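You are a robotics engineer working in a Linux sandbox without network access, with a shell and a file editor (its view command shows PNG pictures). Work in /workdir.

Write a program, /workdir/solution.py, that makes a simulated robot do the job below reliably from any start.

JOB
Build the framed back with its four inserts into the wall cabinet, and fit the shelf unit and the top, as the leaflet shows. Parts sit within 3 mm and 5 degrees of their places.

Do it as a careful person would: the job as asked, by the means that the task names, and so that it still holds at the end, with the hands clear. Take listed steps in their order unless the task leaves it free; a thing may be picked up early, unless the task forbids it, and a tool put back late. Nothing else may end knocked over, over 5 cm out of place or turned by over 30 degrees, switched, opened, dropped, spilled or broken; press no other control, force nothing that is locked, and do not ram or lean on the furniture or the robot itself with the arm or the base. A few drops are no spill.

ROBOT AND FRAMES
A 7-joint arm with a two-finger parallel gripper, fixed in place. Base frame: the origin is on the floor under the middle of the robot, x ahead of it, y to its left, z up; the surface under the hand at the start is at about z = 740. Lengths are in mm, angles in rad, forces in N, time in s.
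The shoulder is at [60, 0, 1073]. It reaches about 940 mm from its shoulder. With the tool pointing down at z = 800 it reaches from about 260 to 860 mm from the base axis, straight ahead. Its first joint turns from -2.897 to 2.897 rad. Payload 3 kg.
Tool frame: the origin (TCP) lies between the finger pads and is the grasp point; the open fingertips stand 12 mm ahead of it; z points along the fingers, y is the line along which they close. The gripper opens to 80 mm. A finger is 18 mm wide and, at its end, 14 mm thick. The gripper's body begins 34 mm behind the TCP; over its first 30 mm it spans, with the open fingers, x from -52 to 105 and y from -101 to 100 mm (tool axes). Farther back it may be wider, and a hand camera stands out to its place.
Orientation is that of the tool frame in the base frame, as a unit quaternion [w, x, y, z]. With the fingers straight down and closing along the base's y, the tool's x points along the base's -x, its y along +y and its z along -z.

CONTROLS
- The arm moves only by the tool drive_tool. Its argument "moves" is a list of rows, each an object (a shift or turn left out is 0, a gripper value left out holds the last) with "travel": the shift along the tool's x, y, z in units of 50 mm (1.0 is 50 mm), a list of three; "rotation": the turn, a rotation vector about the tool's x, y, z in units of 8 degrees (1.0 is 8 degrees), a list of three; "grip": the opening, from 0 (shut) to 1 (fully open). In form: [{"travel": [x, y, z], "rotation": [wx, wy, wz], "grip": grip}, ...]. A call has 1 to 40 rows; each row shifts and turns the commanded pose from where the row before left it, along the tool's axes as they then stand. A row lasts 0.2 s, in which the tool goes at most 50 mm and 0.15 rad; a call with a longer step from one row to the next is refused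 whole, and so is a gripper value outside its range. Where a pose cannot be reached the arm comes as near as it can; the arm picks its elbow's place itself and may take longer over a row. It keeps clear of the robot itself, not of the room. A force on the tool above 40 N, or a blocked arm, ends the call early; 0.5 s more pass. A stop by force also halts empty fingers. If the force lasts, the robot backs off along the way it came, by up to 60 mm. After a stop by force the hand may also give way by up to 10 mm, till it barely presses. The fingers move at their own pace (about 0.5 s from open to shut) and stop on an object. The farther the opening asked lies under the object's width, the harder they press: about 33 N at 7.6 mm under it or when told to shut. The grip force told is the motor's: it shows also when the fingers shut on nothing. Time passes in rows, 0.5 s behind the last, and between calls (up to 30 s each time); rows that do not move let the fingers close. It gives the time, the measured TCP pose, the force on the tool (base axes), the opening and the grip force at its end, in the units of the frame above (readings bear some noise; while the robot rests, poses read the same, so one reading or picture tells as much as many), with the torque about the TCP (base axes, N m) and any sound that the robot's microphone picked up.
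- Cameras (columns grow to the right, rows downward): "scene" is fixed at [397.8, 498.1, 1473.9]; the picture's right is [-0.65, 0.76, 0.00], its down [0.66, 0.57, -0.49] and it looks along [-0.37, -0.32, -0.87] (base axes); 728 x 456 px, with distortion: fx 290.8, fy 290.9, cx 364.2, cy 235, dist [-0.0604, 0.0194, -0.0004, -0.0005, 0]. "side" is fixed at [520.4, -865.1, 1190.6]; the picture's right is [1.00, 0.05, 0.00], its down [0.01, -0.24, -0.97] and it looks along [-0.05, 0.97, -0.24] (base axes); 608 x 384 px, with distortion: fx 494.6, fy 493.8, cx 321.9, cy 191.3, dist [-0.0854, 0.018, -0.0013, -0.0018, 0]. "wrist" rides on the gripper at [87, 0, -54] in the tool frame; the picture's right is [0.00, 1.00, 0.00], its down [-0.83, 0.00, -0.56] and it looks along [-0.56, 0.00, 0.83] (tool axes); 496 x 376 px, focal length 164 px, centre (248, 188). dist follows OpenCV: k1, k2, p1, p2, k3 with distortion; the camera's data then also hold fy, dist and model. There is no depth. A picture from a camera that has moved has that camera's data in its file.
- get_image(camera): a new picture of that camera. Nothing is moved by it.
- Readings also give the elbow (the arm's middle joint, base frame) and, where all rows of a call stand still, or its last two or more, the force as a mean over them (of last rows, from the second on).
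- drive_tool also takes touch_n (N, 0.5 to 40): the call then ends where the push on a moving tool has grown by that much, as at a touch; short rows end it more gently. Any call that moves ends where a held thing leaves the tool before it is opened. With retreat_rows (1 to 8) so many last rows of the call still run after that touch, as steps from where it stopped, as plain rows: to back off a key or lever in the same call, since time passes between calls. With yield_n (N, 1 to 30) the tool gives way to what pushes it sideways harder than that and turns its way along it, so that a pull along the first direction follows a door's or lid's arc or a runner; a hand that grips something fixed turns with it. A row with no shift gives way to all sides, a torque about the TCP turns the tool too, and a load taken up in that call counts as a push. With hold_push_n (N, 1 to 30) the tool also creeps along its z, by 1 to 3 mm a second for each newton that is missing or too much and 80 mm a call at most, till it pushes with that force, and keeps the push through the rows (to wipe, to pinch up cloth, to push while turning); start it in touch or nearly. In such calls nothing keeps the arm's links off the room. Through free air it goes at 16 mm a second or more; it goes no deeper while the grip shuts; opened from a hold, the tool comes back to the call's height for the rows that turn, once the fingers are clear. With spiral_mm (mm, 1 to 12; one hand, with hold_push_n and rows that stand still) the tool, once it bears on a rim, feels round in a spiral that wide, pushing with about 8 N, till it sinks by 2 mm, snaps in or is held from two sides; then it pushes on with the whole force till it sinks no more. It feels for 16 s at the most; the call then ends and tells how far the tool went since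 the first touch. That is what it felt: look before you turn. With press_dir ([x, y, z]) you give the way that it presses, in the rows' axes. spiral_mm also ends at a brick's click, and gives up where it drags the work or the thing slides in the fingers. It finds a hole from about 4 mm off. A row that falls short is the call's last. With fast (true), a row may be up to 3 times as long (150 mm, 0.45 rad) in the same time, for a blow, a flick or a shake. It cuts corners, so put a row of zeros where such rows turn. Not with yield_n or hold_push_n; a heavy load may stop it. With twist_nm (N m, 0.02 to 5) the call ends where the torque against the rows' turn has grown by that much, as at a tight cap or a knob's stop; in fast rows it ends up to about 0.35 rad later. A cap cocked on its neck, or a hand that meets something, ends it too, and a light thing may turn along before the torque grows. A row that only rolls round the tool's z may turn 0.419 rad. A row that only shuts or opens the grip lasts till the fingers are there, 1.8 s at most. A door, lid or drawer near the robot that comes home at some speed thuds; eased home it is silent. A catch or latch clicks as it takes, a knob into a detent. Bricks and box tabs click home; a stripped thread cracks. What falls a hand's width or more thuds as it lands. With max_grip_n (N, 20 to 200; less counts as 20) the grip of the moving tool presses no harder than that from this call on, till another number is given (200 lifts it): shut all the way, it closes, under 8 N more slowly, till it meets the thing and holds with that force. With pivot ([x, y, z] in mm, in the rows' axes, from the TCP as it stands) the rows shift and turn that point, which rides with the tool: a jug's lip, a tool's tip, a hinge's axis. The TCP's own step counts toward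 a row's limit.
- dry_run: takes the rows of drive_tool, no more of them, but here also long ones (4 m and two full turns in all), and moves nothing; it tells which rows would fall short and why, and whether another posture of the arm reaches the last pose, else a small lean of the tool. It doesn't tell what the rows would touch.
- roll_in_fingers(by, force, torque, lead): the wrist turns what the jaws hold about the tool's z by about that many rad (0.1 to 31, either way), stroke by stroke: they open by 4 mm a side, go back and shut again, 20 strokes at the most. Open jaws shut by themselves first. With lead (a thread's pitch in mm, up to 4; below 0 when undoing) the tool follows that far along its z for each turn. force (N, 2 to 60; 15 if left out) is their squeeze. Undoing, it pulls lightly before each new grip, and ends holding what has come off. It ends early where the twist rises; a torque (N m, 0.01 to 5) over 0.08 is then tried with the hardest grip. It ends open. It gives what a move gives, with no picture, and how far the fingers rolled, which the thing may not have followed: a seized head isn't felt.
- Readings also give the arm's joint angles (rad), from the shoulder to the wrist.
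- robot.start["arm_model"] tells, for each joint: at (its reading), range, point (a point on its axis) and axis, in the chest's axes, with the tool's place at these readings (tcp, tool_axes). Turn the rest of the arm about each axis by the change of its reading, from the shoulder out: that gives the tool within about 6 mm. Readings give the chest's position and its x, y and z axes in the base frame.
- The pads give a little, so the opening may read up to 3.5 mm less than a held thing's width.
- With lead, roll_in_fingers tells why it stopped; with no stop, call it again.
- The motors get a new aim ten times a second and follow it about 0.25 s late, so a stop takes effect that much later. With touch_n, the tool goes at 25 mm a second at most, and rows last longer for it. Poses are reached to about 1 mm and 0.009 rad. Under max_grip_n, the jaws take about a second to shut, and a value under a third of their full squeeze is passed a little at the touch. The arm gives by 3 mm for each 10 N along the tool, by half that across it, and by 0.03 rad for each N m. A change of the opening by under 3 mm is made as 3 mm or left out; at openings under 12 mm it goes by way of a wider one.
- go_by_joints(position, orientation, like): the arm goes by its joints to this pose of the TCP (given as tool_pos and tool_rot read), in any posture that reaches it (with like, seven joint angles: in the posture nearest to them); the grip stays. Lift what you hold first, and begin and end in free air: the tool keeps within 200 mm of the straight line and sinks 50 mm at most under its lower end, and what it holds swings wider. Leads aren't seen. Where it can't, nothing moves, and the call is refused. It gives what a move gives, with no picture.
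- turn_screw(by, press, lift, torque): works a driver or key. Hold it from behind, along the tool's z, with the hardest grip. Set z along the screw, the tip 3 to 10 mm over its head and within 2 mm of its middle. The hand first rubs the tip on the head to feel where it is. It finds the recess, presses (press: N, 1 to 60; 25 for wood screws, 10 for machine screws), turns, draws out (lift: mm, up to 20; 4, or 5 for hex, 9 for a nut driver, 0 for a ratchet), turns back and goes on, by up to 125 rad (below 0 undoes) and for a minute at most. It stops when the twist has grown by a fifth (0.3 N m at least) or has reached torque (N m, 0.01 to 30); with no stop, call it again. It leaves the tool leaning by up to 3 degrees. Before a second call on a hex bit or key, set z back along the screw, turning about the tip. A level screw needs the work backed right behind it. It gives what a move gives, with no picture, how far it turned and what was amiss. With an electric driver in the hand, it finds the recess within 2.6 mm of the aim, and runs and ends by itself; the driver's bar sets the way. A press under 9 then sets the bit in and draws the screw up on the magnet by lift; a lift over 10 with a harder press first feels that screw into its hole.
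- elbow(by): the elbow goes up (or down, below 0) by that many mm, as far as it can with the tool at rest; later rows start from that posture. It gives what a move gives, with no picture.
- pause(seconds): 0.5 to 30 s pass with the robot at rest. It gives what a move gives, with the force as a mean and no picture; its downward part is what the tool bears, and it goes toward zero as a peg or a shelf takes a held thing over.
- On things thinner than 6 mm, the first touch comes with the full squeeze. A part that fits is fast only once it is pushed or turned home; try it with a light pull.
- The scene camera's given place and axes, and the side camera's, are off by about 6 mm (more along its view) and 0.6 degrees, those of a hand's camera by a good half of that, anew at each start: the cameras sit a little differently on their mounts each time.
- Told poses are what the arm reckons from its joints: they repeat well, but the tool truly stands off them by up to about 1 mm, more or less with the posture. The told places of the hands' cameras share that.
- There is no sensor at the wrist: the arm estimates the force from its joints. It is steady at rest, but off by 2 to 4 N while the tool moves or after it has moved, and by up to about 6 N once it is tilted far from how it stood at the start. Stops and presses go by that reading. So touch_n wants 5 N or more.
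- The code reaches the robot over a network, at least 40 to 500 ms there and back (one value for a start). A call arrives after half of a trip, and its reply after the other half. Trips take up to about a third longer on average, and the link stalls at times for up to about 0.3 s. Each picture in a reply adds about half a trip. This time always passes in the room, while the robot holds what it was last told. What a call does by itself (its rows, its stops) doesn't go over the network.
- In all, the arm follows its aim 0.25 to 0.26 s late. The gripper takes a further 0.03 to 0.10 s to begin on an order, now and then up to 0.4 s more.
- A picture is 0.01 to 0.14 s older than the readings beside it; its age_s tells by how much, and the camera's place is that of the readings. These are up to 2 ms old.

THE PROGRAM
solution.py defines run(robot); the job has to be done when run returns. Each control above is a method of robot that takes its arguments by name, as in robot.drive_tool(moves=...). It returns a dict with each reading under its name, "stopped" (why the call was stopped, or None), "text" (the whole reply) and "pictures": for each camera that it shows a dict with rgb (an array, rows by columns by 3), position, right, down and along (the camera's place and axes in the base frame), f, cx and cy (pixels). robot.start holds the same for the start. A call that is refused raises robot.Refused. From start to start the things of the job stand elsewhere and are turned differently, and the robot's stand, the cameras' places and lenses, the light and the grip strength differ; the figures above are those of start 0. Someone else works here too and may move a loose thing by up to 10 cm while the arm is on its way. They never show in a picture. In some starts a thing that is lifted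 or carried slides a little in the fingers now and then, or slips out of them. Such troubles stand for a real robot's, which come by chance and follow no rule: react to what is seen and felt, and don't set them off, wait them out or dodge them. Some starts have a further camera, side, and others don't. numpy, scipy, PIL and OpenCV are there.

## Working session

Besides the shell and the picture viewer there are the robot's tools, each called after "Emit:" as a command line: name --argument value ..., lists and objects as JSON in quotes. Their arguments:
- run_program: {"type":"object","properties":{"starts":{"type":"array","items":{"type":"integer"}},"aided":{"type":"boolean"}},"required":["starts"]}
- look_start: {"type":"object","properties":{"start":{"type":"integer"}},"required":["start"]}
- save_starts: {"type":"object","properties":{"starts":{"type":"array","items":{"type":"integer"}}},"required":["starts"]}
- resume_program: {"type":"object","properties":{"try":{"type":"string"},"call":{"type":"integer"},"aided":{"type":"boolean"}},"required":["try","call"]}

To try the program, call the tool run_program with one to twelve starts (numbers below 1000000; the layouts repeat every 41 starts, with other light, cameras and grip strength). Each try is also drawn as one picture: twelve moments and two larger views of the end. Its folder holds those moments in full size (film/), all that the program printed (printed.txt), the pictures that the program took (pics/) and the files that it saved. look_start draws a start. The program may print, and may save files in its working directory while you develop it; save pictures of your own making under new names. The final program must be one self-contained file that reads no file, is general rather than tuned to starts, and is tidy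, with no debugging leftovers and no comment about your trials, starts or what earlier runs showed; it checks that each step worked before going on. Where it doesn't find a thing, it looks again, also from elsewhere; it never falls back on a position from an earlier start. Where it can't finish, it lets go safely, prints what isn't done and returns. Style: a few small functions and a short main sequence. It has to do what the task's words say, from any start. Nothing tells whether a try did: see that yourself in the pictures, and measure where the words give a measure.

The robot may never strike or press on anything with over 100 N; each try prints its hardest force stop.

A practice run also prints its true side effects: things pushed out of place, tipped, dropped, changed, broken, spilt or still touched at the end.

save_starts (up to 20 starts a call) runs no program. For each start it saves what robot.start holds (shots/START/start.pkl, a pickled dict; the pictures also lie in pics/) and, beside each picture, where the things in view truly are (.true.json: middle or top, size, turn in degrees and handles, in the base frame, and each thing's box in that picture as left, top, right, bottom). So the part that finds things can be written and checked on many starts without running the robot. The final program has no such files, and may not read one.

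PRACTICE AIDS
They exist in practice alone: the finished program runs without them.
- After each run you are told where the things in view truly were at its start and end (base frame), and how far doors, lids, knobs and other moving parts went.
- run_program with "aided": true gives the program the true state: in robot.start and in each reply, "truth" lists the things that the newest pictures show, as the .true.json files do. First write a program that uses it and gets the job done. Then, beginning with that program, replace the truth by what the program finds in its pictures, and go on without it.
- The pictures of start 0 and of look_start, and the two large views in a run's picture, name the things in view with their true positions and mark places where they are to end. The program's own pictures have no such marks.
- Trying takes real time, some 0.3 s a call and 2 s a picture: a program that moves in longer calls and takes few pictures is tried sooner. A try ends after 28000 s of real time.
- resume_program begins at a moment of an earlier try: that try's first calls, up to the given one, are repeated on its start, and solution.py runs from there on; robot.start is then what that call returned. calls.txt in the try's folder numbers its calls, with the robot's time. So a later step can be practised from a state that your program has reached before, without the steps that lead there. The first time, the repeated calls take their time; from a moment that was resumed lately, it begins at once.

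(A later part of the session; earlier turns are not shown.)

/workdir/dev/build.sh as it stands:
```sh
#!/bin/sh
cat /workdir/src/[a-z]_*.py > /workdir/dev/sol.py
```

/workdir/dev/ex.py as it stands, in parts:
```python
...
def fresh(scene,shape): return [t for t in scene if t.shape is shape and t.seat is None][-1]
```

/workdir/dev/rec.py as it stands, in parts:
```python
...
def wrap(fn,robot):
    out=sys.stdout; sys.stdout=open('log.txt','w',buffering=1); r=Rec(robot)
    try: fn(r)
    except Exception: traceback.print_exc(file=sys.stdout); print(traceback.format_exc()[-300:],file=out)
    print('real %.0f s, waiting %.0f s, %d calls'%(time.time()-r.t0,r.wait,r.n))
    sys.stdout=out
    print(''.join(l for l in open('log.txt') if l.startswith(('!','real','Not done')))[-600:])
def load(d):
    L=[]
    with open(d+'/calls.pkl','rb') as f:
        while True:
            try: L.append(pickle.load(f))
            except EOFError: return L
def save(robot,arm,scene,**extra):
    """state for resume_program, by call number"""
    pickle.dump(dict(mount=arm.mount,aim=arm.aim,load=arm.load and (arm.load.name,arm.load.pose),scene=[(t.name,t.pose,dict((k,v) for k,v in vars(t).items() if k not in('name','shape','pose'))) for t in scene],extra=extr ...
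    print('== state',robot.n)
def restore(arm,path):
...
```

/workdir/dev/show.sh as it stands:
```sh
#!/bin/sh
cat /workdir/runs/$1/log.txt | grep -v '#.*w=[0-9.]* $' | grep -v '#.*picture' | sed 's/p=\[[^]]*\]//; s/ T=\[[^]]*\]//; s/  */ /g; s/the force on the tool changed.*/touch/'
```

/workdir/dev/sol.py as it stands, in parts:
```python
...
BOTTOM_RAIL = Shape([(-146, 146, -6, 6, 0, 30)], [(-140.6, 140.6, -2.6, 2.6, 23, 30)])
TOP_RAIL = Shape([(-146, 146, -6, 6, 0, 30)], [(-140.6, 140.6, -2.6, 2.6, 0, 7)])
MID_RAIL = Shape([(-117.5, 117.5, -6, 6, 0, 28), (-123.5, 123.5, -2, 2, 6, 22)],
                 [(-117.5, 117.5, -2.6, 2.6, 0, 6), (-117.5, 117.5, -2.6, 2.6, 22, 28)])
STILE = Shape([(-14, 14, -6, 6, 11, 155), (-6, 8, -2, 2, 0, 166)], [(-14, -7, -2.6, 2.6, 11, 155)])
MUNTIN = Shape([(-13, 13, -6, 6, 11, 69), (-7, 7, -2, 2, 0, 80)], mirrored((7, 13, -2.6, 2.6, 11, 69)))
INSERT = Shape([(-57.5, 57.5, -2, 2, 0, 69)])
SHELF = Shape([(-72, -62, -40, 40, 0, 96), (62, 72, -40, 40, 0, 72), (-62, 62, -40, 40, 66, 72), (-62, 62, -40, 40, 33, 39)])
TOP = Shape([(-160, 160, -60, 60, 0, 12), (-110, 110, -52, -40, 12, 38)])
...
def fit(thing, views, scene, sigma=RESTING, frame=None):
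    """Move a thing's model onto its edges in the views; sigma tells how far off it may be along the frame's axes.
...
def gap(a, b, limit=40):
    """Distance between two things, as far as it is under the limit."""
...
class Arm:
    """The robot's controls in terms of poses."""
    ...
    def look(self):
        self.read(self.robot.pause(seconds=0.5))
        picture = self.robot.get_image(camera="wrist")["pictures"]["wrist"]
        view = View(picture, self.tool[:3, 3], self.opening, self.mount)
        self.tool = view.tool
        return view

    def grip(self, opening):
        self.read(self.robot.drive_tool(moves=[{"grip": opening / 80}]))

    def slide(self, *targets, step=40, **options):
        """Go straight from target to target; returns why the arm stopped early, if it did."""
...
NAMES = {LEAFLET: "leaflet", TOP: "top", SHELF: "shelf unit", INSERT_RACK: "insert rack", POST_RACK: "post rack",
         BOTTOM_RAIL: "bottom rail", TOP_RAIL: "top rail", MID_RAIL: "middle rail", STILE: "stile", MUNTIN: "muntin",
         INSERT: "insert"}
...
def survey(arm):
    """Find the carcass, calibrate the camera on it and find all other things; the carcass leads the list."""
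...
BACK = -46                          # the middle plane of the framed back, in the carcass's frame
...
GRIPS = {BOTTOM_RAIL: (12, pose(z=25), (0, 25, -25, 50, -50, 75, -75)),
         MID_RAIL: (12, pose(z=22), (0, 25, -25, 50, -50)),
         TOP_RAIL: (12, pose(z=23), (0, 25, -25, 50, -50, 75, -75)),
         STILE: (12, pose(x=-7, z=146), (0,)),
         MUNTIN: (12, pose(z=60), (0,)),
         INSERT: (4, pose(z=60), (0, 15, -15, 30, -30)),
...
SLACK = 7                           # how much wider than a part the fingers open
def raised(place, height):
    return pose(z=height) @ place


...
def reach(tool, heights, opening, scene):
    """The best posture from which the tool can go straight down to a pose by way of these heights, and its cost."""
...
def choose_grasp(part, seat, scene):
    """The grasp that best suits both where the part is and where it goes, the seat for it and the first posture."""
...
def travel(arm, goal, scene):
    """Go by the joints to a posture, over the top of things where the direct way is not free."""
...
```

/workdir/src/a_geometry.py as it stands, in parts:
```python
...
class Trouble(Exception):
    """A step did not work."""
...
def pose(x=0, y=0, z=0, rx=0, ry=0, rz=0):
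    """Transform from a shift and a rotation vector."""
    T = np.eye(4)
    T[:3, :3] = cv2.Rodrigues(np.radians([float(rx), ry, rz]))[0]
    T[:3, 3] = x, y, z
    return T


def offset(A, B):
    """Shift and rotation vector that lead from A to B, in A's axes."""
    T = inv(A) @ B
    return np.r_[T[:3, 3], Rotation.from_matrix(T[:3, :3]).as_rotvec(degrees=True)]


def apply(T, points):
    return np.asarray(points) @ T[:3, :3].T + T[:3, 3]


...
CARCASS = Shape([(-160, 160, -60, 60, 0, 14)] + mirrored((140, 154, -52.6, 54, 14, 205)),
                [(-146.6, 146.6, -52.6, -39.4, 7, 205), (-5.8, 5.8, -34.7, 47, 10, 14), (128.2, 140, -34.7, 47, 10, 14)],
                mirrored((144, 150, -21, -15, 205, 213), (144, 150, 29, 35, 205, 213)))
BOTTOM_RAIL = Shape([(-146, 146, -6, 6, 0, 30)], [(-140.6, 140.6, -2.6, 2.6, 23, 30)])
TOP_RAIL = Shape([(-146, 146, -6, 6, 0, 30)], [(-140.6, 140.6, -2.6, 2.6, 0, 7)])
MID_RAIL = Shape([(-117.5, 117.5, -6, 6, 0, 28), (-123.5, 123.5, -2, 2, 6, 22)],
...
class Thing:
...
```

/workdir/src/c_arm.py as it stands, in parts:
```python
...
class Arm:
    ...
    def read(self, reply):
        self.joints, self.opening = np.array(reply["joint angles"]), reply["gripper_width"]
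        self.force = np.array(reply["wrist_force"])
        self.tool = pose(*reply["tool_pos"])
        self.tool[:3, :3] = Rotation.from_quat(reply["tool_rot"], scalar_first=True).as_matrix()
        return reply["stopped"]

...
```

View /workdir/tmp/a.png

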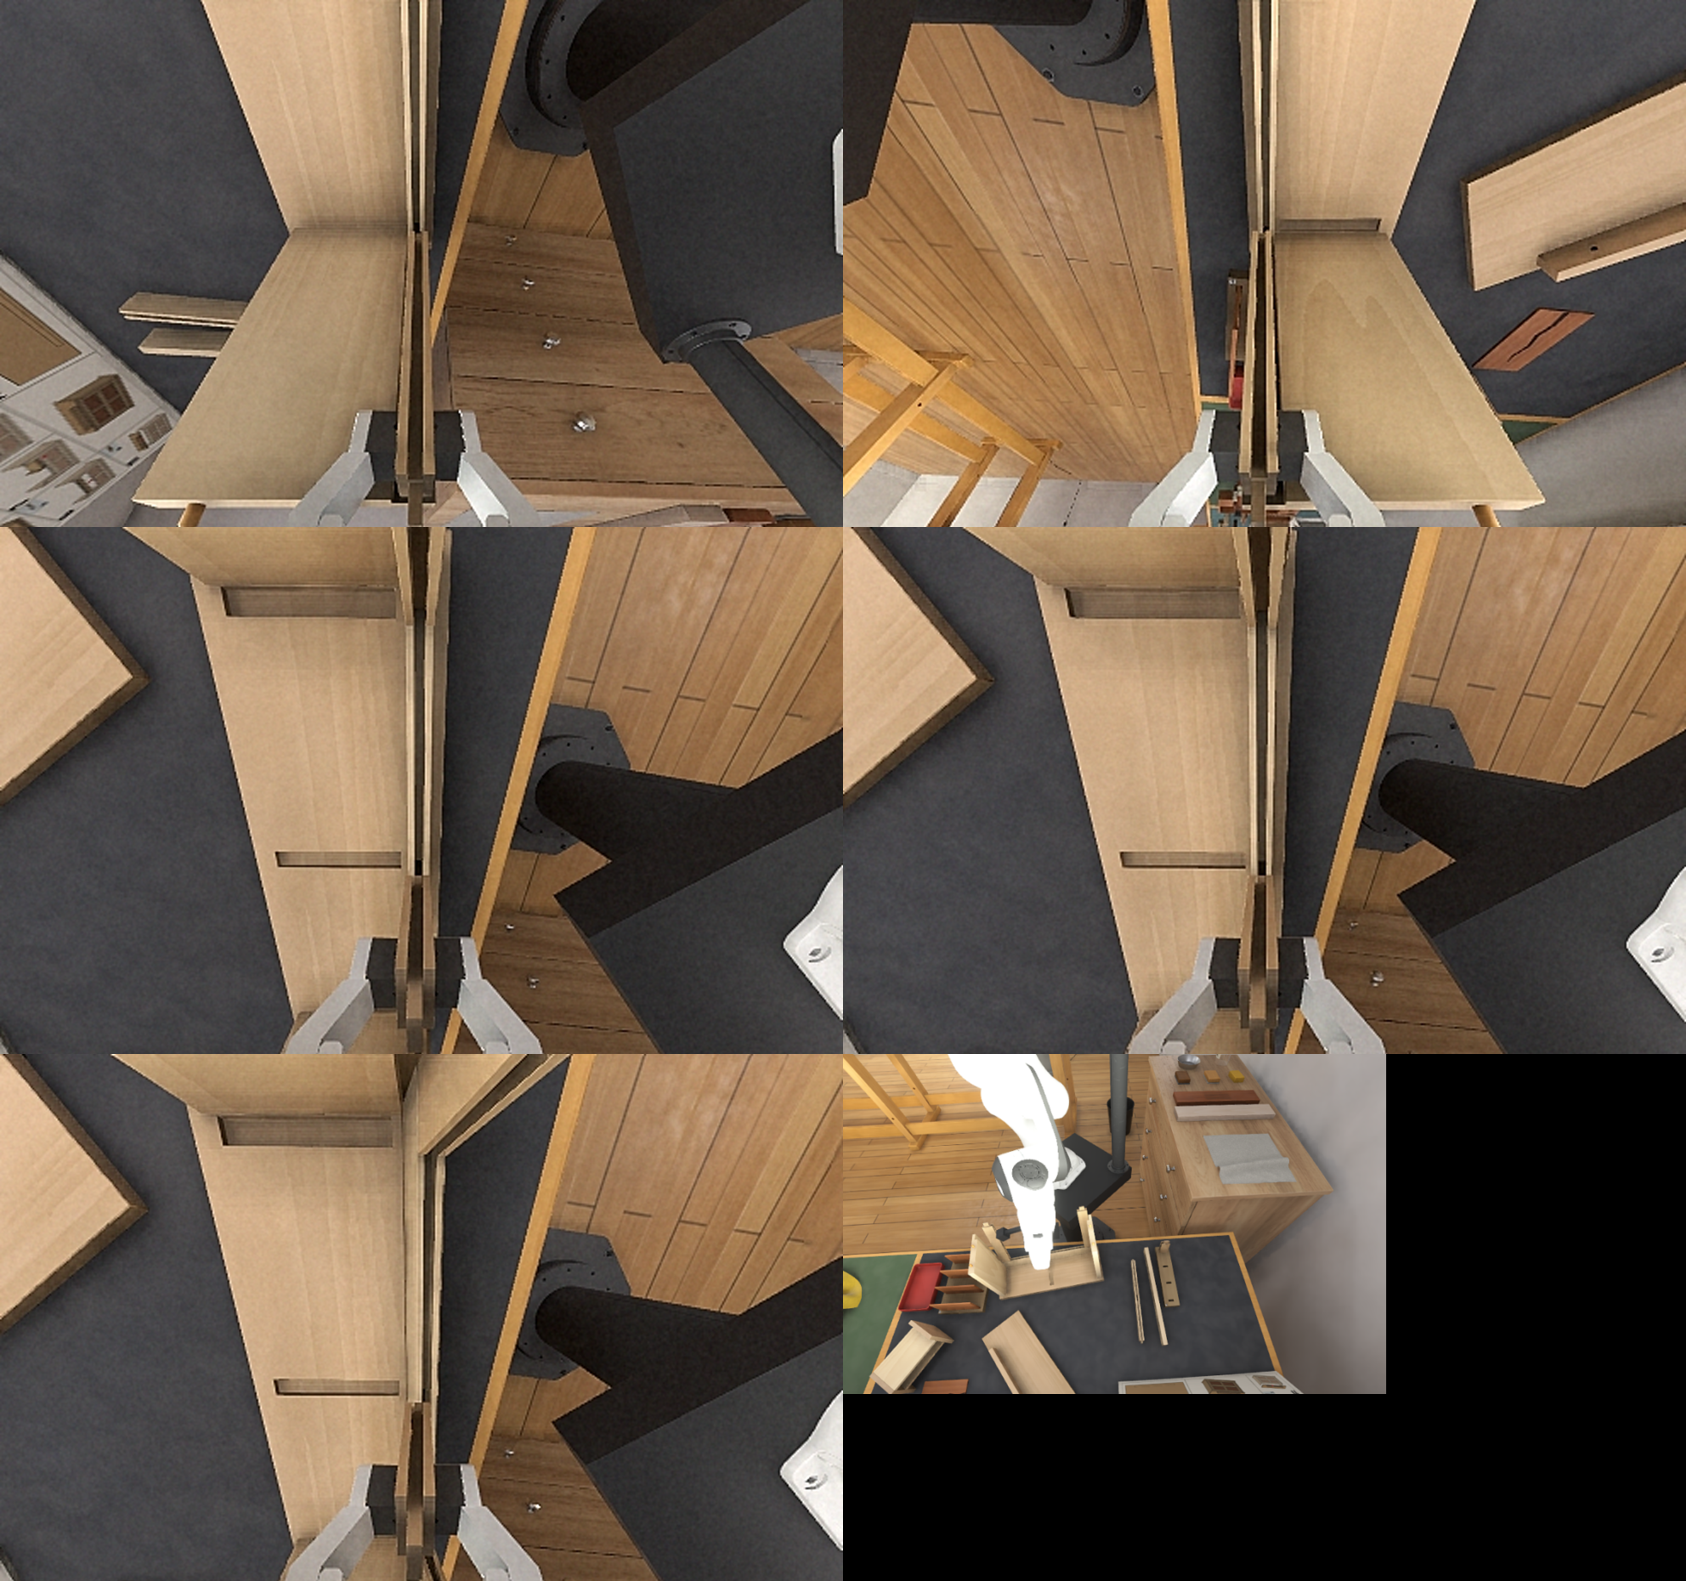

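```bash
cd /workdir
cd src && cat > f_handling.py <<'E'
# ---------------------------------------------------------------- handling

def steer(arm, target, **options):
    """Bring the load, or else the tool, to a pose, making good what the moves before missed by."""
    held = arm.load.pose if arm.load else np.eye(4)
    stopped = arm.slide(pose(*arm.lag) @ target @ inv(held), step=6, **options)
    if not stopped:
        arm.lag += 0.6 * (target - arm.tool @ held)[:3, 3] * (1, 1, 0)
    return stopped


def refit(thing, view, scene, tight, loose, frame=None):
    """Fit a thing that has probably stayed put; the loose fit counts only where it is clearly another and better one."""
    moved = Thing(thing.name, thing.shape, thing.pose)
    before, others = thing.pose, [t for t in scene if t is not thing]
    score, moved_score = fit(thing, [view], others, tight, frame), fit(moved, [view], others, loose, frame)
    F = pose(*thing.middle) if frame is None else frame
    print("   fit %s %.2f" % (thing.name, score), offset(F, thing.pose @ inv(before) @ F), "%.2f" % moved_score, offset(F, moved.pose @ inv(before) @ F))
    if moved_score > score + 0.04:
        thing.pose = moved.pose
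    return max(score, moved_score)


def observe(arm, scene):
    """Take a picture and bring the load's pose in the hand and the cabinet's parts up to date."""
    view, carcass, screens = arm.look(), scene[0], scene
    if arm.load:
        held = Thing(arm.load.name, arm.load.shape, arm.tool @ arm.load.pose)
        refit(held, view, scene, (0.3, 0.5, 0.3, 0.3, 0.15, 0.3), (2, 0.5, 3, 0.3, 3, 0.3), arm.tool)
        arm.load.pose, screens = inv(arm.tool) @ held.pose, scene + [held]
    before = carcass.pose
    refit(carcass, view, screens, (0.6, 0.6, 0.4, 0.01, 0.01, 0.15), (3, 3, 0.6, 0.01, 0.01, 1))
    seated = [t for t in scene if t.seat is not None]
    for thing in seated:
        thing.pose = carcass.pose @ inv(before) @ thing.pose
    out = ""
    for thing in seated:
        twin = Thing(thing.name, thing.shape, thing.pose)
        score = fit(twin, [view], [t for t in screens if t is not thing], (0.4, 0.5, 0.3, 0.1, 0.1, 0.1))
        if score > 0.6:
            thing.pose = twin.pose
        out += " %s %.2f %s" % (thing.name[:3], score, misplaced(thing.pose, thing.seat, carcass)[:3].round(1))
    print("     ", out)
    return view


def misplaced(place, seat, carcass):
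    """How far a pose is off a seat, in the carcass's axes."""
    origin = carcass.pose @ pose(*seat[:3, 3])
    return offset(origin, place @ inv(carcass.pose @ seat) @ origin)


def pick(arm, part, seat, scene):
    grasp, seat, joints = choose_grasp(part, seat, scene)
    thickness = GRIPS[part.shape][0]
    travel(arm, joints, scene)
    arm.grip(thickness + SLACK)
    before = part.pose
    view = arm.look()
    print("   far fit %.2f" % fit(part, [view], scene), offset(before, part.pose))
    arm.lag[:] = 0
    arm.slide(raised(part.pose @ grasp, 35))
    before = part.pose
    near = arm.look()
    print("   near fit %.2f" % fit(part, [view, near], scene, (1, 1, 0.7, 0.15, 0.15, 0.5)), offset(before, part.pose))
    if steer(arm, part.pose @ grasp, touch_n=8):
        raise Trouble("the fingers met something")
    arm.grip(0)
    arm.load = Thing(part.name, part.shape, inv(arm.tool) @ part.pose)
    print("   gripped", arm.opening, offset(part.pose @ grasp, arm.tool))
    arm.slide(raised(arm.aim, 25), step=10)
    arm.slide(raised(arm.aim, 95))
    scene.remove(part)
    return seat


def legs(shape, seat):
    """The way into a seat, as legs of (x, y, z, turn) offsets from it; the first leg only leads to the start."""
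    def gate(height, to):
        return [(0, 0, height + 6, 0), (0, 0, height + 3, 0), (0, 0, to, 0)]

    out, below_stiles = np.sign(seat[0, 3]), 181 - seat[2, 3]
    if shape in (BOTTOM_RAIL, TOP_RAIL):    # in from behind, one end first
        return [[(-2, -22, 14, 3)], [(-2, -10, 14, 3), (1.5, -10, 14, 3), (1.5, -4, 14, 0), (1, 1, 14, 0)], [(0, 0.2, 13, 0), (0, 0.2, -3, 0)]]
    if shape is STILE:                      # into the groove, then along it to the mortise
        return [[(-3 * out, -1.5, 22, 0)], [(-3 * out, 0, z, 0) for z in (17, 14, 7)] + [(out, 0, 7, 0), (out / 2, 0, -3, 0)]]
    if shape is SHELF:
        return [[(-3, 0, 16, 0)], gate(4, -3)]
    if shape in (MUNTIN, TOP):
        return [[(0, 0, 22, 0)], gate(11 if shape is MUNTIN else 8, -3)]
    if below_stiles < 70:
        return [[(0, 0, below_stiles + 11, 0)], gate(below_stiles, 16), gate(6, -3)]
    second = 11 if shape is MID_RAIL else 65
    return [[(0, 0, below_stiles + 11, 0)], gate(below_stiles, below_stiles - 14), [(0, 0, second + 11, 0)], gate(second, -3)]


def waypoint(shape, seat, scene, x, y, z, turn):
    """A part's pose at an offset from its seat, in line with the neighbours that it joins."""
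    carcass, seated = scene[0], Thing("seated", shape, seat)
    lines = [apply(inv(carcass.pose) @ t.pose, (0, 0, t.shape.high[2]))[1] - BACK for t in scene
             if t.seat is not None and gap(seated, Thing("neighbour", t.shape, t.seat)) < 1.5]
    if shape not in (SHELF, TOP):
        y += FORWARD + (np.mean(lines) if lines and shape is not TOP_RAIL else 0)
    origin = pose(*seat[:3, 3])
    return carcass.pose @ origin @ pose(x, y, z, rz=turn) @ inv(origin) @ seat


FORWARD = 0.3


def place(arm, part, seat, scene):
    way = legs(part.shape, seat)
    start = waypoint(part.shape, seat, scene, *way[0][0]) @ inv(arm.load.pose)
    travel(arm, reach(start, (max(30, 225 - seat[2, 3] - way[0][0][2]),), arm.opening, scene)[1], scene)
    observe(arm, scene)
    arm.lag[:] = 0
    arm.slide(waypoint(part.shape, seat, scene, *way[0][0]) @ inv(arm.load.pose), step=25)
    for leg in way[1:]:
        observe(arm, scene)
        for point in leg:
            stopped = steer(arm, waypoint(part.shape, seat, scene, *point), touch_n=7)
            print("   at", point, misplaced(arm.tool @ arm.load.pose, seat, scene[0]), "STOP" if stopped else "")
            if stopped:
                break
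        if stopped:
            break
    observe(arm, scene)
    off = misplaced(arm.tool @ arm.load.pose, seat, scene[0])
    print("   end", off)
    if off[2] > 2.5 or abs(off[4]) > 1.5:
        raise Trouble("not seated")
    arm.grip(GRIPS[part.shape][0] + SLACK)
    part.pose, part.seat, arm.load = arm.tool @ arm.load.pose, seat, None
    scene.append(part)
    arm.slide(raised(arm.tool, 25), step=10)
    arm.slide(raised(arm.aim, 60))
    observe(arm, scene)


STEPS = [(BOTTOM_RAIL, pose(0, BACK, 7)), (STILE, pose(-132, BACK, 26, rz=180)), (STILE, pose(132, BACK, 26)),
         (MUNTIN, pose(0, BACK, 26)), (INSERT, pose(-66, BACK, 30)), (INSERT, pose(66, BACK, 30)),
         (MID_RAIL, pose(0, BACK, 95)), (SHELF, pose(67, 6.2, 10)),
         (MUNTIN, pose(0, BACK, 112)), (INSERT, pose(-66, BACK, 117)), (INSERT, pose(66, BACK, 117)),
         (TOP_RAIL, pose(0, BACK, 181)), (TOP, pose(0, 0, 205))]
E
cd ../dev; sh build.sh; cat > ../solution.py <<'E'
import sys; sys.path.insert(0,'/workdir/dev')
from ex import *
RESUME=None
def main(robot):
    arm=Arm(robot)
    scene=rec.restore(arm,RESUME)[0] if RESUME else survey(arm)
    for k,(shape,seat) in enumerate(STEPS):
        if k<sum(t.seat is not None for t in scene): continue
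        rec.save(robot,arm,scene)
        part=fresh(scene,shape); print('STEP',k,part.name)
        try: place(arm,part,pick(arm,part,seat,scene),scene)
        except Trouble as e: print('! step',k,part.name,e); rec.save(robot,arm,scene); return
    print('! done')
def run(robot): rec.wrap(main,robot)
E
```

```text
(no output)
```

Emit:
run_program --starts '[1,3,4]'

```text
start 1: the program ran to its end; ended at 235 s after 183 calls; force stops 0; side effects: wc insert3 is still touched; picture: runs/020_start1/film.png
truly, at the start (base frame, mm): wall cabinet carcass middle [329.0, 315.0, 847.0], turned -38.0 degrees; long rail middle [286.0, 548.0, 755.0], turned 48.0 degrees; long rail middle [172.0, 603.0, 755.0], turned 48.0 degrees; tenoned rail middle [219.0, 574.0, 754.0], turned 45.0 degrees; long stile middle [119.0, 617.0, 828.0], turned 135.0 degrees; short muntin middle [42.0, 540.0, 785.0], turned -45.0 degrees; long stile middle [157.0, 655.0, 828.0], turned -45.0 degrees; short muntin middle [81.0, 578.0, 785.0], turned -45.0 degrees; cherry insert middle [588.0, 204.0, 777.0], turned -45.0 degrees; cherry insert middle [553.0, 168.0, 777.0], turned -45.0 degrees; cherry insert middle [518.0, 133.0, 777.0], turned -45.0 degrees; cherry insert middle [482.0, 98.0, 777.0], turned -45.0 degrees; shelf unit middle [733.0, 236.0, 788.0], turned 13.0 degrees; cabinet top board middle [554.0, 486.0, 759.0], turned 83.0 degrees
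truly, at the end (base frame, mm): wall cabinet carcass middle [330.0, 314.0, 847.0], turned -37.0 degrees; long rail middle [303.0, 278.0, 762.0], turned 143.0 degrees; long rail middle [172.0, 603.0, 755.0], turned 48.0 degrees; tenoned rail middle [219.0, 574.0, 754.0], turned 45.0 degrees; long stile middle [408.0, 198.0, 849.0], turned -38.0 degrees; short muntin middle [42.0, 540.0, 785.0], turned -45.0 degrees; long stile middle [198.0, 358.0, 849.0], turned 145.0 degrees; short muntin middle [303.0, 278.0, 806.0], turned -39.0 degrees; cherry insert middle [588.0, 204.0, 777.0], turned -45.0 degrees; cherry insert middle [553.0, 168.0, 777.0], turned -45.0 degrees; cherry insert middle [518.0, 133.0, 777.0], turned -45.0 degrees; cherry insert middle [250.0, 319.0, 810.0], turned -37.0 degrees; shelf unit middle [733.0, 236.0, 788.0], turned 13.0 degrees; cabinet top board middle [554.0, 486.0, 759.0], turned 83.0 degrees
! step 4 insert not seated
real 230 s, waiting 202 s, 183 calls

start 3: the program ran to its end; ended at 312 s after 249 calls; force stops 0; side effects: wc rail mid is still touched; picture: runs/020_start3/film.png
truly, at the start (base frame, mm): 
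truly, at the end (base frame, mm): 
! step 6 middle rail not seated
real 294 s, waiting 266 s, 249 calls

start 4: the program ran to its end; ended at 39 s after 28 calls; force stops 0; side effects: none; picture: runs/020_start4/film.png
truly, at the start (base frame, mm): 
truly, at the end (base frame, mm): 
! step 0 bottom rail the bottom rail cannot be reached
real 40 s, waiting 20 s, 28 calls
```

```bash
cd /workdir; dev/show.sh 020_start1 | sed -n '/STEP 3/,$p' | grep -v 'fit carc'; echo ======; dev/show.sh 020_start3 | sed -n '/STEP 0/,$p' | grep -E 'STEP|end|STOP|grasp'; dev/show.sh 020_start3 | sed -n '/STEP 6/,$p'
```

```text
STEP 3 muntin
 grasp muntin 1.0 [ -0. 0. -60. 18.82 0. -179.01] [ 0. -46. 26. 0. 0. 0.] [ 1.63 0.34 -0.07 1.98 -0.15 0.98 -0.69]
 travel 36 39 2
 far fit 0.80 [ 0.18 0.48 0.04 -0. -0. -0.12]
 near fit 0.82 [-0.08 -0.07 -0.17 0.03 -0. -0.04]
 gripped 11.9 [-0.18 0.17 -0.38 0.19 0.05 -0.07]
 travel 37 40 2
 fit muntin 0.83 [-0.12 0.06 -0.16 0.1 0.01 0.03] 0.83 [-0.5 0.04 -0.04 0.07 0.28 0.03]
 bot 0.86 [-0. 0.1 -0.5] sti 0.00 [-0.8 -0.2 0.3] sti 0.82 [0.1 0.2 0. ]
 fit muntin 0.83 [-0.13 -0.02 -0.04 -0.18 -0. -0.02] 0.83 [-1.53 -0.06 -0.27 -0.2 -0.75 -0.05]
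 bot 0.95 [-0.1 0.3 -0.5] sti 0.46 [-0.8 -0.2 0.3] sti 0.90 [0.3 0.4 0. ]
 at (0, 0, 17, 0) [-0.33 0.71 16.54 -0.23 0.16 0.15] 
 at (0, 0, 14, 0) [ 0.43 0.54 13.54 -0.23 0.16 0.15] 
 #144 drive t=191.1 F=[-1.8, -1.1, 0.3] w=11.9 stopped in row 3: touch
 at (0, 0, -3, 0) [ 0.43 0.55 0.44 -0.23 0.16 0.15] STOP
 fit muntin 0.88 [-0.13 0.04 -0.02 -0.19 -0. -0.06] 0.89 [-1.18 0. 0.06 -0.14 -1.09 -0.05]
 bot 0.96 [-0.1 0.4 -0.5] sti 0.00 [-0.8 -0.2 0.3] sti 0.88 [0.4 0.5 0. ]
 end [ 0.05 0.29 0.49 -0.46 0.16 0.17]
 bot 0.92 [-0.1 0.3 -0.5] sti 0.82 [-0.8 -0.1 0.3] sti 0.93 [0.3 0.6 0. ] mun 0.62 [0. 0.4 0.5]
== state 151
STEP 4 insert
 grasp insert 0.6 [ 15. 0. -60. 0. 0. 0.] [-66. -46. 30. 0. 0. 180.] [ 0.2 -0.06 0. 2.58 -0. 0.62 -2.16]
 travel 37 40 2
 far fit 0.90 [-0.53 -0.24 0.08 -0.01 0. 0.17]
 near fit 0.92 [-0.16 0.11 0.12 0.04 -0. -0.12]
 gripped 4.3 [-0.08 -0.38 0.16 0.03 0.01 -0.01]
 travel 23 26 2
 fit insert 0.78 [ 0. -0.22 0.08 -0.2 -0.03 -0.04] 0.78 [-1.4 -0.33 1.39 -0.37 -0.06 -0.07]
 bot 0.84 [-0.1 0.3 -0.5] sti 0.68 [-0.9 0. 0.3] sti 0.00 [0.3 0.6 0. ] mun 0.48 [0. 0.4 0.5]
 fit insert 0.82 [ 0.02 0.01 0.1 0.01 -0.03 0.01] 0.73 [-0.73 0.12 0.69 -0.1 -0.18 -0.16]
 bot 0.85 [-0.1 0.4 -0.5] sti 0.84 [-0.8 -0.1 0.3] sti 0.00 [0.3 0.6 0. ] mun 0.60 [0. 0.4 0.5]
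 at (0, 0, np.float64(157.0), 0) [ 0.39 0.29 156.8 -0.11 -0.17 0.04] 
 at (0, 0, np.float64(154.0), 0) [ -0.05 0.71 153.3 -0.11 -0.17 0.04] 
 at (0, 0, np.float64(137.0), 0) [ 0.13 0.98 136.4 -0.11 -0.17 0.04] 
 fit insert 0.84 [-0.03 0.03 -0. 0.06 -0. 0.02] 0.85 [-0.43 0.02 -0.19 0.07 -0.63 0.02]
 bot 0.92 [-0.1 0.4 -0.5] sti 0.77 [-0.9 0.4 0.3] sti 0.00 [0.3 0.6 0. ] mun 0.61 [-0. 0.6 0.5]
 at (0, 0, 76, 0) [-0.06 1.26 76.18 -0.05 -0.17 -0.02] 
 fit insert 0.88 [-0.2 0.01 -0.24 0.08 0.05 0.01] 0.87 [ 0.55 -0.02 -0.6 -0.09 0.48 -0. ]
 bot 0.93 [-0.1 0.5 -0.5] sti 0.73 [-1.1 1.1 0.3] sti 0.00 [0.3 0.6 0. ] mun 0.64 [-0. 0.6 0.5]
 at (0, 0, 71, 0) [-0.44 1.2 71.49 0.02 -0.22 -0.03] 
 at (0, 0, 68, 0) [-0.06 1.37 68.49 0.02 -0.22 -0.03] 
 #181 drive t=233.7 F=[0.8, 0.2, 0.2] w=4.3 stopped in row 12: touch
 at (0, 0, -3, 0) [-0.15 1.05 5.49 0.02 -0.22 -0.03] STOP
 fit insert 0.69 [-0.05 -0.4 -0.08 0.04 0.02 -0.12] 0.69 [ 0.57 -0.39 -0.19 0.04 0.55 -0.11]
 bot 0.90 [-0.2 0.6 -0.6] sti 0.00 [-1.1 1.1 0.3] sti 0.00 [0.3 0.6 0. ] mun 0.74 [-0.2 0.4 0.3]
 end [-0.21 1.31 5.77 -0.06 -0.18 0.07]
! step 4 insert not seated
== state 183
real 230 s, waiting 202 s, 183 calls
======
STEP 0 bottom rail
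 grasp bottom rail 7.3 [ -0. 0. -25. 0. 24. 0.] [ 0. -46. 7. 0. 0. 0.] [0.89 0.47 0.02 1.87 0.05 1.22 0.12]
 at (0, 0.2, -3, 0) [-0. 0.46 -0.12 0.05 -0.23 -0.11] STOP
 end [ 0.12 0.46 -0.08 -0.01 -0.14 -0. ]
STEP 1 stile
 grasp stile 5.2 [ 7. 0. -146. 0. -12. 0.] [-132. -46. 26. 0. 0. 180.] [ 2.23 0.43 -1.06 1.91 0.2 1.11 1.88]
 at (np.float64(-0.5), 0, -3, 0) [-0.4 0.96 0.18 0.19 0.13 -0.06] STOP
 end [-0.45 0.5 0.16 -0.01 0.12 -0.04]
STEP 2 stile
 grasp stile 3.8 [ 7. 0. -146. 0. -12. 0.] [132. -46. 26. 0. 0. 0.] [ 1.15 -0. 0.05 2.27 0.27 0.81 -1.33]
 at (np.float64(0.5), 0, -3, 0) [ 0.6 0.75 -0. 0.03 -0.06 0.14] STOP
 end [ 0.68 0.52 -0.09 -0.01 -0.12 0.16]
STEP 3 muntin
 grasp muntin 1.0 [ -0. 0. -60. 0. 12. 0.] [ 0. -46. 26. 0. 0. 0.] [1.21 0.03 0.07 2.48 0.35 0.55 1.77]
 at (0, 0, -3, 0) [ 0.27 0.34 -0.44 -0. 0.01 0.04] STOP
 end [ 0.44 0.09 -0.24 -0.12 0.01 0.07]
STEP 4 insert
 grasp insert 0.6 [ 15. 0. -60. 0. 0. 0.] [-66. -46. 30. 0. 0. 180.] [-0.04 0.19 0. 2.25 -0. 0.7 -2.39]
 at (0, 0, -3, 0) [ 0.16 0.13 0.9 -0.11 -0.05 -0.07] STOP
 end [-0. -0.03 1.06 -0.08 0.01 -0.16]
STEP 5 insert
 grasp insert 1.2 [ 30. 0. -60. 0. 0. 0.] [ 66. -46. 30. 0. 0. 0.] [ 0.01 0.3 0. 2.08 -0. 0.76 -2.34]
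 at (0, 0, -3, 0) [-0.18 0.36 1.39 -0.25 -0.01 -0.1 ] STOP
 end [-0.04 0.48 1.15 -0.3 0.01 -0. ]
STEP 6 middle rail
 grasp middle rail 4.3 [ 50. 0. -22. -0. -0. -180.] [ 0. -46. 95. 0. 0. 0.] [ 0.99 0.4 -0. 2.05 -0. 0.69 0.22]
 at (0, 0, np.float64(72.0), 0) [ 0.2 1.04 80.17 -0.08 0.12 -0.24] STOP
 end [ 0.27 1.22 80.3 -0.14 0.07 -0.21]
STEP 6 middle rail
 grasp middle rail 4.3 [ 50. 0. -22. -0. -0. -180.] [ 0. -46. 95. 0. 0. 0.] [ 0.99 0.4 -0. 2.05 -0. 0.69 0.22]
 travel 26 29 2
 far fit 0.96 [ 0.18 -0.33 0.11 0. -0. 0.08]
 near fit 0.96 [ 0.22 0.08 -0.46 0. -0.03 -0.04]
 gripped 12.1 [-0.13 0.27 -0.05 0.1 0.01 0.04]
 travel 26 29 2
 fit middle rail 0.79 [-0. 0.41 0.07 0.02 -0.01 0.09] 0.81 [-0. 0.38 0.91 0.02 0.59 0.11]
 fit carcass 0.95 [-0.11 -0.1 0.16 0. -0. 0.01] 0.95 [-0.11 -0.12 0.18 0. -0. 0.02]
 bot 0.00 [-0.1 0.3 -0.1] sti 0.00 [-0.4 0.6 -0.1] sti 0.00 [ 0.4 0.8 -0.1] mun 0.00 [ 0.1 0.6 -0. ] ins 0.00 [-0.2 1. 1. ] ins 0.00 [-0.1 0.5 1.2]
 fit middle rail 0.77 [-0. -0. 0.02 0.01 0. 0. ] 0.78 [ 0. -0.02 0.68 0.01 0.51 0.01]
 fit carcass 0.96 [-0.22 0.02 0.03 0. 0. -0.03] 0.96 [-0.26 -0. 0.12 -0. 0. -0.04]
 bot 0.00 [-0.1 0.3 -0.1] sti 0.00 [-0.4 0.6 -0.1] sti 0.00 [ 0.4 0.8 -0.1] mun 0.00 [ 0.1 0.6 -0. ] ins 0.00 [-0.2 1. 1. ] ins 0.00 [-0.1 0.5 1.2]
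 at (0, 0, np.float64(92.0), 0) [ 0.26 1.01 92.21 -0.14 -0.03 -0.24] 
 at (0, 0, np.float64(89.0), 0) [ 0.13 0.86 89.31 -0.14 -0.03 -0.24] 
 #247 drive t=310.7 F=[0.9, -0.9, 1.2] w=12.1 stopped in row 3: touch
 at (0, 0, np.float64(72.0), 0) [ 0.2 1.04 80.17 -0.08 0.12 -0.24] STOP
 fit middle rail 0.78 [-0. 0.02 -0.04 0.01 0.02 -0.01] 0.79 [ 0. -0. 0.66 0.01 0.57 0. ]
 fit carcass 0.96 [-0.19 -0.11 -0.04 -0. 0. -0.01] 0.96 [-0.22 -0.13 -0.01 -0. 0. -0.02]
 bot 0.00 [-0.1 0.3 -0.1] sti 0.00 [-0.4 0.6 -0.1] sti 0.00 [ 0.4 0.8 -0.1] mun 0.00 [ 0.1 0.6 -0. ] ins 0.00 [-0.2 1. 1. ] ins 0.00 [-0.1 0.5 1.2]
 end [ 0.27 1.22 80.3 -0.14 0.07 -0.21]
! step 6 middle rail not seated
== state 249
real 294 s, waiting 266 s, 249 calls
```

```bash
cd /workdir/src && python - <<'E'
s=open('a_geometry.py').read()
s=s.replace("(-140.6, 140.6, -2.6, 2.6, 23, 30)","(-140.6, 140.6, -2.6, 2.6, 24, 30)").replace("(-140.6, 140.6, -2.6, 2.6, 0, 7)","(-140.6, 140.6, -2.6, 2.6, 0, 6)")
open('a_geometry.py','w').write(s)
s=open('c_arm.py').read()
s=s.replace('''            if stopped:
                self.aim = self.tool
                return stopped
''','''            if stopped:
                line = np.concatenate([np.linspace(a, b, 40) for a, b in zip(way, way[1:])])
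                nearest = line[norm((line - self.tool)[:, :3, 3], axis=1).argmin()]
                self.aim = way[0] @ pose(*offset(way[0], nearest)) if "row's line" in stopped else self.tool
                return stopped
''')
open('c_arm.py','w').write(s)
s=open('f_handling.py').read()
a=s.index("def waypoint"); b=s.index("STEPS =")
s=s[:a]+'''def waypoint(carcass, seat, x, y, z, turn=0):
    """A part's pose at an offset from its seat. The back can tip backward, so its parts keep a little to the front."""
    origin = pose(*seat[:3, 3])
    return carcass.pose @ origin @ pose(x, y + 0.25 * (seat[1, 3] == BACK), z, rz=turn) @ inv(origin) @ seat


def jiggle(arm, carcass):
    """Work the load to and fro under a light push."""
    shifts = [(0, 0), (0, -1.4), (1.8, -0.5), (0, 1), (-1.8, -0.5), (0, -1.4), (0, 0.8), (0, 0)]
    arm.slide(*[pose(*carcass.pose[:3, :3] @ (x, y, -2.5)) @ arm.aim for x, y in shifts], step=1.5)


def follow(arm, leg, nudge, seat, scene):
    """Take the load along a leg of its way in; returns whether it has arrived."""
    carcass = scene[0]
    for point in leg:
        for attempt in range(3):
            stopped = steer(arm, waypoint(carcass, seat, *np.add(point, nudge)), touch_n=8)
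            off = misplaced(arm.tool @ arm.load.pose, seat, carcass)
            print("   at", np.add(point, nudge), off, "STOP" if stopped else "")
            if not stopped or off[2] < 1.3 or attempt == 2:
                break
            jiggle(arm, carcass)
        if stopped:
            break
    observe(arm, scene)
    off = misplaced(arm.tool @ arm.load.pose, seat, carcass)
    print("   end", off)
    return off[2] + np.radians(abs(off[4])) * arm.load.shape.high[0] < max(0, leg[-1][2]) + 2.8


def place(arm, part, seat, scene):
    way, carcass = legs(part.shape, seat), scene[0]
    start = waypoint(carcass, seat, *way[0][0]) @ inv(arm.load.pose)
    travel(arm, reach(start, (max(30, 225 - seat[2, 3] - way[0][0][2]),), arm.opening, scene)[1], scene)
    observe(arm, scene)
    arm.lag[:] = 0
    arm.slide(waypoint(carcass, seat, *way[0][0]) @ inv(arm.load.pose), step=25)
    observe(arm, scene)
    for before, leg in zip(way, way[1:]):
        for x, y in ((0, 0), (0, -0.7), (1, 0), (-1, 0), (0, 0.7)):
            if follow(arm, leg, (x, y, 0, 0), seat, scene):
                break
            print("   RETRY")
            steer(arm, waypoint(carcass, seat, *before[-1]))
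            observe(arm, scene)
        else:
            raise Trouble("not seated")
    arm.grip(GRIPS[part.shape][0] + SLACK)
    part.pose, part.seat, arm.load = arm.tool @ arm.load.pose, seat, None
    scene.append(part)
    arm.slide(raised(arm.tool, 25), step=10)
    arm.slide(raised(arm.aim, 60))
    observe(arm, scene)


'''+s[b:]
s=s.replace("pose(-66, BACK, 30)","pose(-65.5, BACK, 31)").replace("pose(66, BACK, 30)","pose(65.5, BACK, 31)").replace("pose(-66, BACK, 117)","pose(-65.5, BACK, 117)").replace("pose(66, BACK, 117)","pose(65.5, BACK, 117)")
s=s.replace("second = 11 if shape is MID_RAIL else 65","second = 11 if shape is MID_RAIL else 64")
open('f_handling.py','w').write(s)
E
cd ../dev; sh build.sh; cat > t14.py <<'E'
from dv import *
import io,contextlib
SH={v:k for k,v in NAMES.items()}; SH['carcass']=CARCASS
def scene_of(st): return [Thing(n,SH[n],T) for n,T in pickle.load(open(f'/workdir/tmp/scene{st}.pkl','rb'))]
if __name__=='__main__':
  for st in map(int,sys.argv[1:]):
    if not os.path.exists(f'/workdir/tmp/scene{st}.pkl'): continue
    scene=scene_of(st); out=f'{st:2d}:'; t0=time.time()
    for sh,seat in STEPS:
        part=[t for t in scene if t.shape is sh and t.seat is None][-1]
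        b=io.StringIO()
        try:
            with contextlib.redirect_stdout(b): g,seat,q=choose_grasp(part,seat,scene)
            out+=' %5s'%b.getvalue().split('[')[0].split()[-1]
        except Trouble as e: out+='   ---'
        part.pose=scene[0].pose@seat; part.seat=seat
    print(out,'%.0fs'%(time.time()-t0),flush=True)
E
(python t14.py $(seq 0 2 39) > ../tmp/o1.txt & python t14.py $(seq 1 2 39) > ../tmp/o2.txt; wait); sort -n ../tmp/o1.txt ../tmp/o2.txt
```

```text
 0:   8.3   5.9   3.8   1.0   1.6   2.1   4.4   0.0   0.0   1.0   1.0   2.1   1.2 7s
 1:   3.6   6.6   3.8   1.0   0.6   1.6   2.6   0.0   0.0   1.0   1.0   4.1   1.2 6s
 2:   2.0   4.8   3.8   1.0   0.6   0.6   ---   ---   0.0   1.0   1.0   2.9   1.2 4s
 3:   7.3   5.2   3.8   1.0   4.0   5.9   3.8   0.0   0.0   1.0   0.6   2.2   2.4 8s
 4:   ---   ---   3.8   1.0   0.8   0.6   ---   ---   0.0   0.0   0.0   3.8   --- 4s
 5:  25.5   7.8   3.8   1.0   0.6   0.6   ---   2.7   0.0   0.6   0.6   1.8   1.2 5s
 6:  14.5   7.0   3.8   1.0   0.8   0.6   4.0   0.0   0.0   1.0   1.0   1.8   6.3 5s
 7:   ---   5.4   3.8   1.0   0.6   0.6   ---   0.0   0.0   0.9   0.6   1.5   --- 5s
 8:  11.3   5.7   3.8   1.0   0.6   1.7   3.7   0.0   0.0   1.0   1.0   1.8   1.8 6s
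 9:   2.0   6.6   3.8   1.0   0.6   0.6   ---   0.8   0.0   1.0   2.1   1.7   6.8 4s
10:  10.7   6.6   3.8   1.0   1.2   1.2   5.6   1.5   0.0   0.0   0.0   1.5   1.2 5s
11:   6.8   6.0   3.8   1.0   1.6   2.1   ---   0.0   0.0   1.0   0.0   1.5   1.2 6s
12:   8.9   6.6   3.8   1.0   1.6   1.6   ---   0.0   0.0   0.0   0.0   2.0   1.2 5s
13:   8.3   5.2   3.8   1.0   0.6   0.6   ---   1.5   0.0   1.0   1.0   3.6   --- 6s
14:  10.3   ---   3.8   1.0   4.3   2.2  25.6   0.0   0.0   2.0   0.0   3.7   --- 9s
15:  10.3   4.9   3.8   1.0   0.6   0.6   ---   0.0   0.0   1.0   1.0   1.8   --- 5s
16:   2.0   ---   3.8   1.0   0.6   0.6   5.6   0.8   0.0   0.0   0.8   1.5   1.2 3s
17:   7.6   4.8   3.8   1.0   1.2   1.6   5.4   0.0   0.0   0.0   0.0   1.9   2.4 6s
18:   4.5   6.0   3.8   1.0   1.9   2.1   2.4   0.0   0.0   0.5   0.0   4.0   --- 6s
20:   2.0   4.8   3.8   1.0   0.6   0.6   ---   0.0   0.0   0.6   1.0   1.7   4.8 3s
21:   ---   6.2   3.8   1.0   0.6   0.6   9.4   ---   0.0   1.0   1.0   1.9   3.4 5s
22:   4.4   6.3   3.8   1.0   1.2   1.2   ---   0.0   0.0   0.6   0.0   1.9   6.6 4s
23:   ---   4.7   3.8   1.0   0.6   0.6   ---   0.0   0.0   1.0   2.1   2.2   --- 3s
24:   ---   ---   3.8   1.0   0.6   1.2   4.4   0.0   0.0   1.0   1.0   2.1   1.8 4s
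25:   4.2   4.9   3.8   1.0   1.6   3.0   3.1   0.0   0.0   1.0   1.0   2.3   2.4 5s
26:   9.7   4.8   3.8   1.0   0.6   1.2   ---   0.0   0.0   1.0   1.0   2.5   1.2 5s
29:  16.6   4.7   3.8   1.0   0.6   0.6   2.5   ---   0.0   0.0   0.0   4.1   --- 4s
30:  12.6   4.8   3.8   1.0   0.6   0.6   5.3   ---   0.0   1.0   1.0   2.0   --- 5s
31:   9.5   6.0   3.8   1.0   0.6   0.6   4.9   0.0   0.0   0.6   0.6   4.0  11.5 5s
32:   3.5   7.4   4.8   1.0   0.6   0.8   2.2   0.0   0.0   0.0   1.3   4.9   --- 4s
34:   7.1   4.8   3.8   1.0   1.7   2.1   2.4   0.0   0.0   0.0   0.0   1.6   1.5 4s
35:   5.4   5.1   3.8   1.0   0.6   2.1   2.5   ---   0.0   1.0   1.0   4.0   --- 5s
36:   ---   6.0   3.8   1.0   0.6   0.6   2.6   0.0   0.0   1.0   1.2   8.3   --- 4s
37:   ---   ---   4.8   2.0   ---   7.0   ---   0.0   0.0   0.8   2.0   5.6   1.2 6s
38:   4.8   5.0   3.8   1.0   0.6   0.6   2.5   2.4   0.0   1.0   1.0   1.9   --- 4s
39:  10.8   4.8   3.8   1.0   0.6   0.6   ---   4.3   0.0   1.0   0.7   2.6   2.4 4s
```

Emit:
run_program --starts '[2,3,5]'

```text
start 2: the program ran to its end; ended at 347 s after 268 calls; force stops 0; side effects: wc insert3 is still touched; picture: runs/021_start2/film.png
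truly, at the start (base frame, mm): 
truly, at the end (base frame, mm): 
! step 4 insert not seated
real 496 s, waiting 466 s, 268 calls

start 3: the program ran to its end; ended at 365 s after 279 calls; force stops 0; side effects: wc insert1 is still touched; picture: runs/021_start3/film.png
truly, at the start (base frame, mm): 
truly, at the end (base frame, mm): 
! step 5 insert not seated
real 540 s, waiting 511 s, 279 calls

start 5: the program ran to its end; ended at 263 s after 205 calls; force stops 0; side effects: wc muntin1 is still touched; picture: runs/021_start5/film.png
truly, at the start (base frame, mm): 
truly, at the end (base frame, mm): 
! step 3 muntin not seated
real 325 s, waiting 300 s, 205 calls
```

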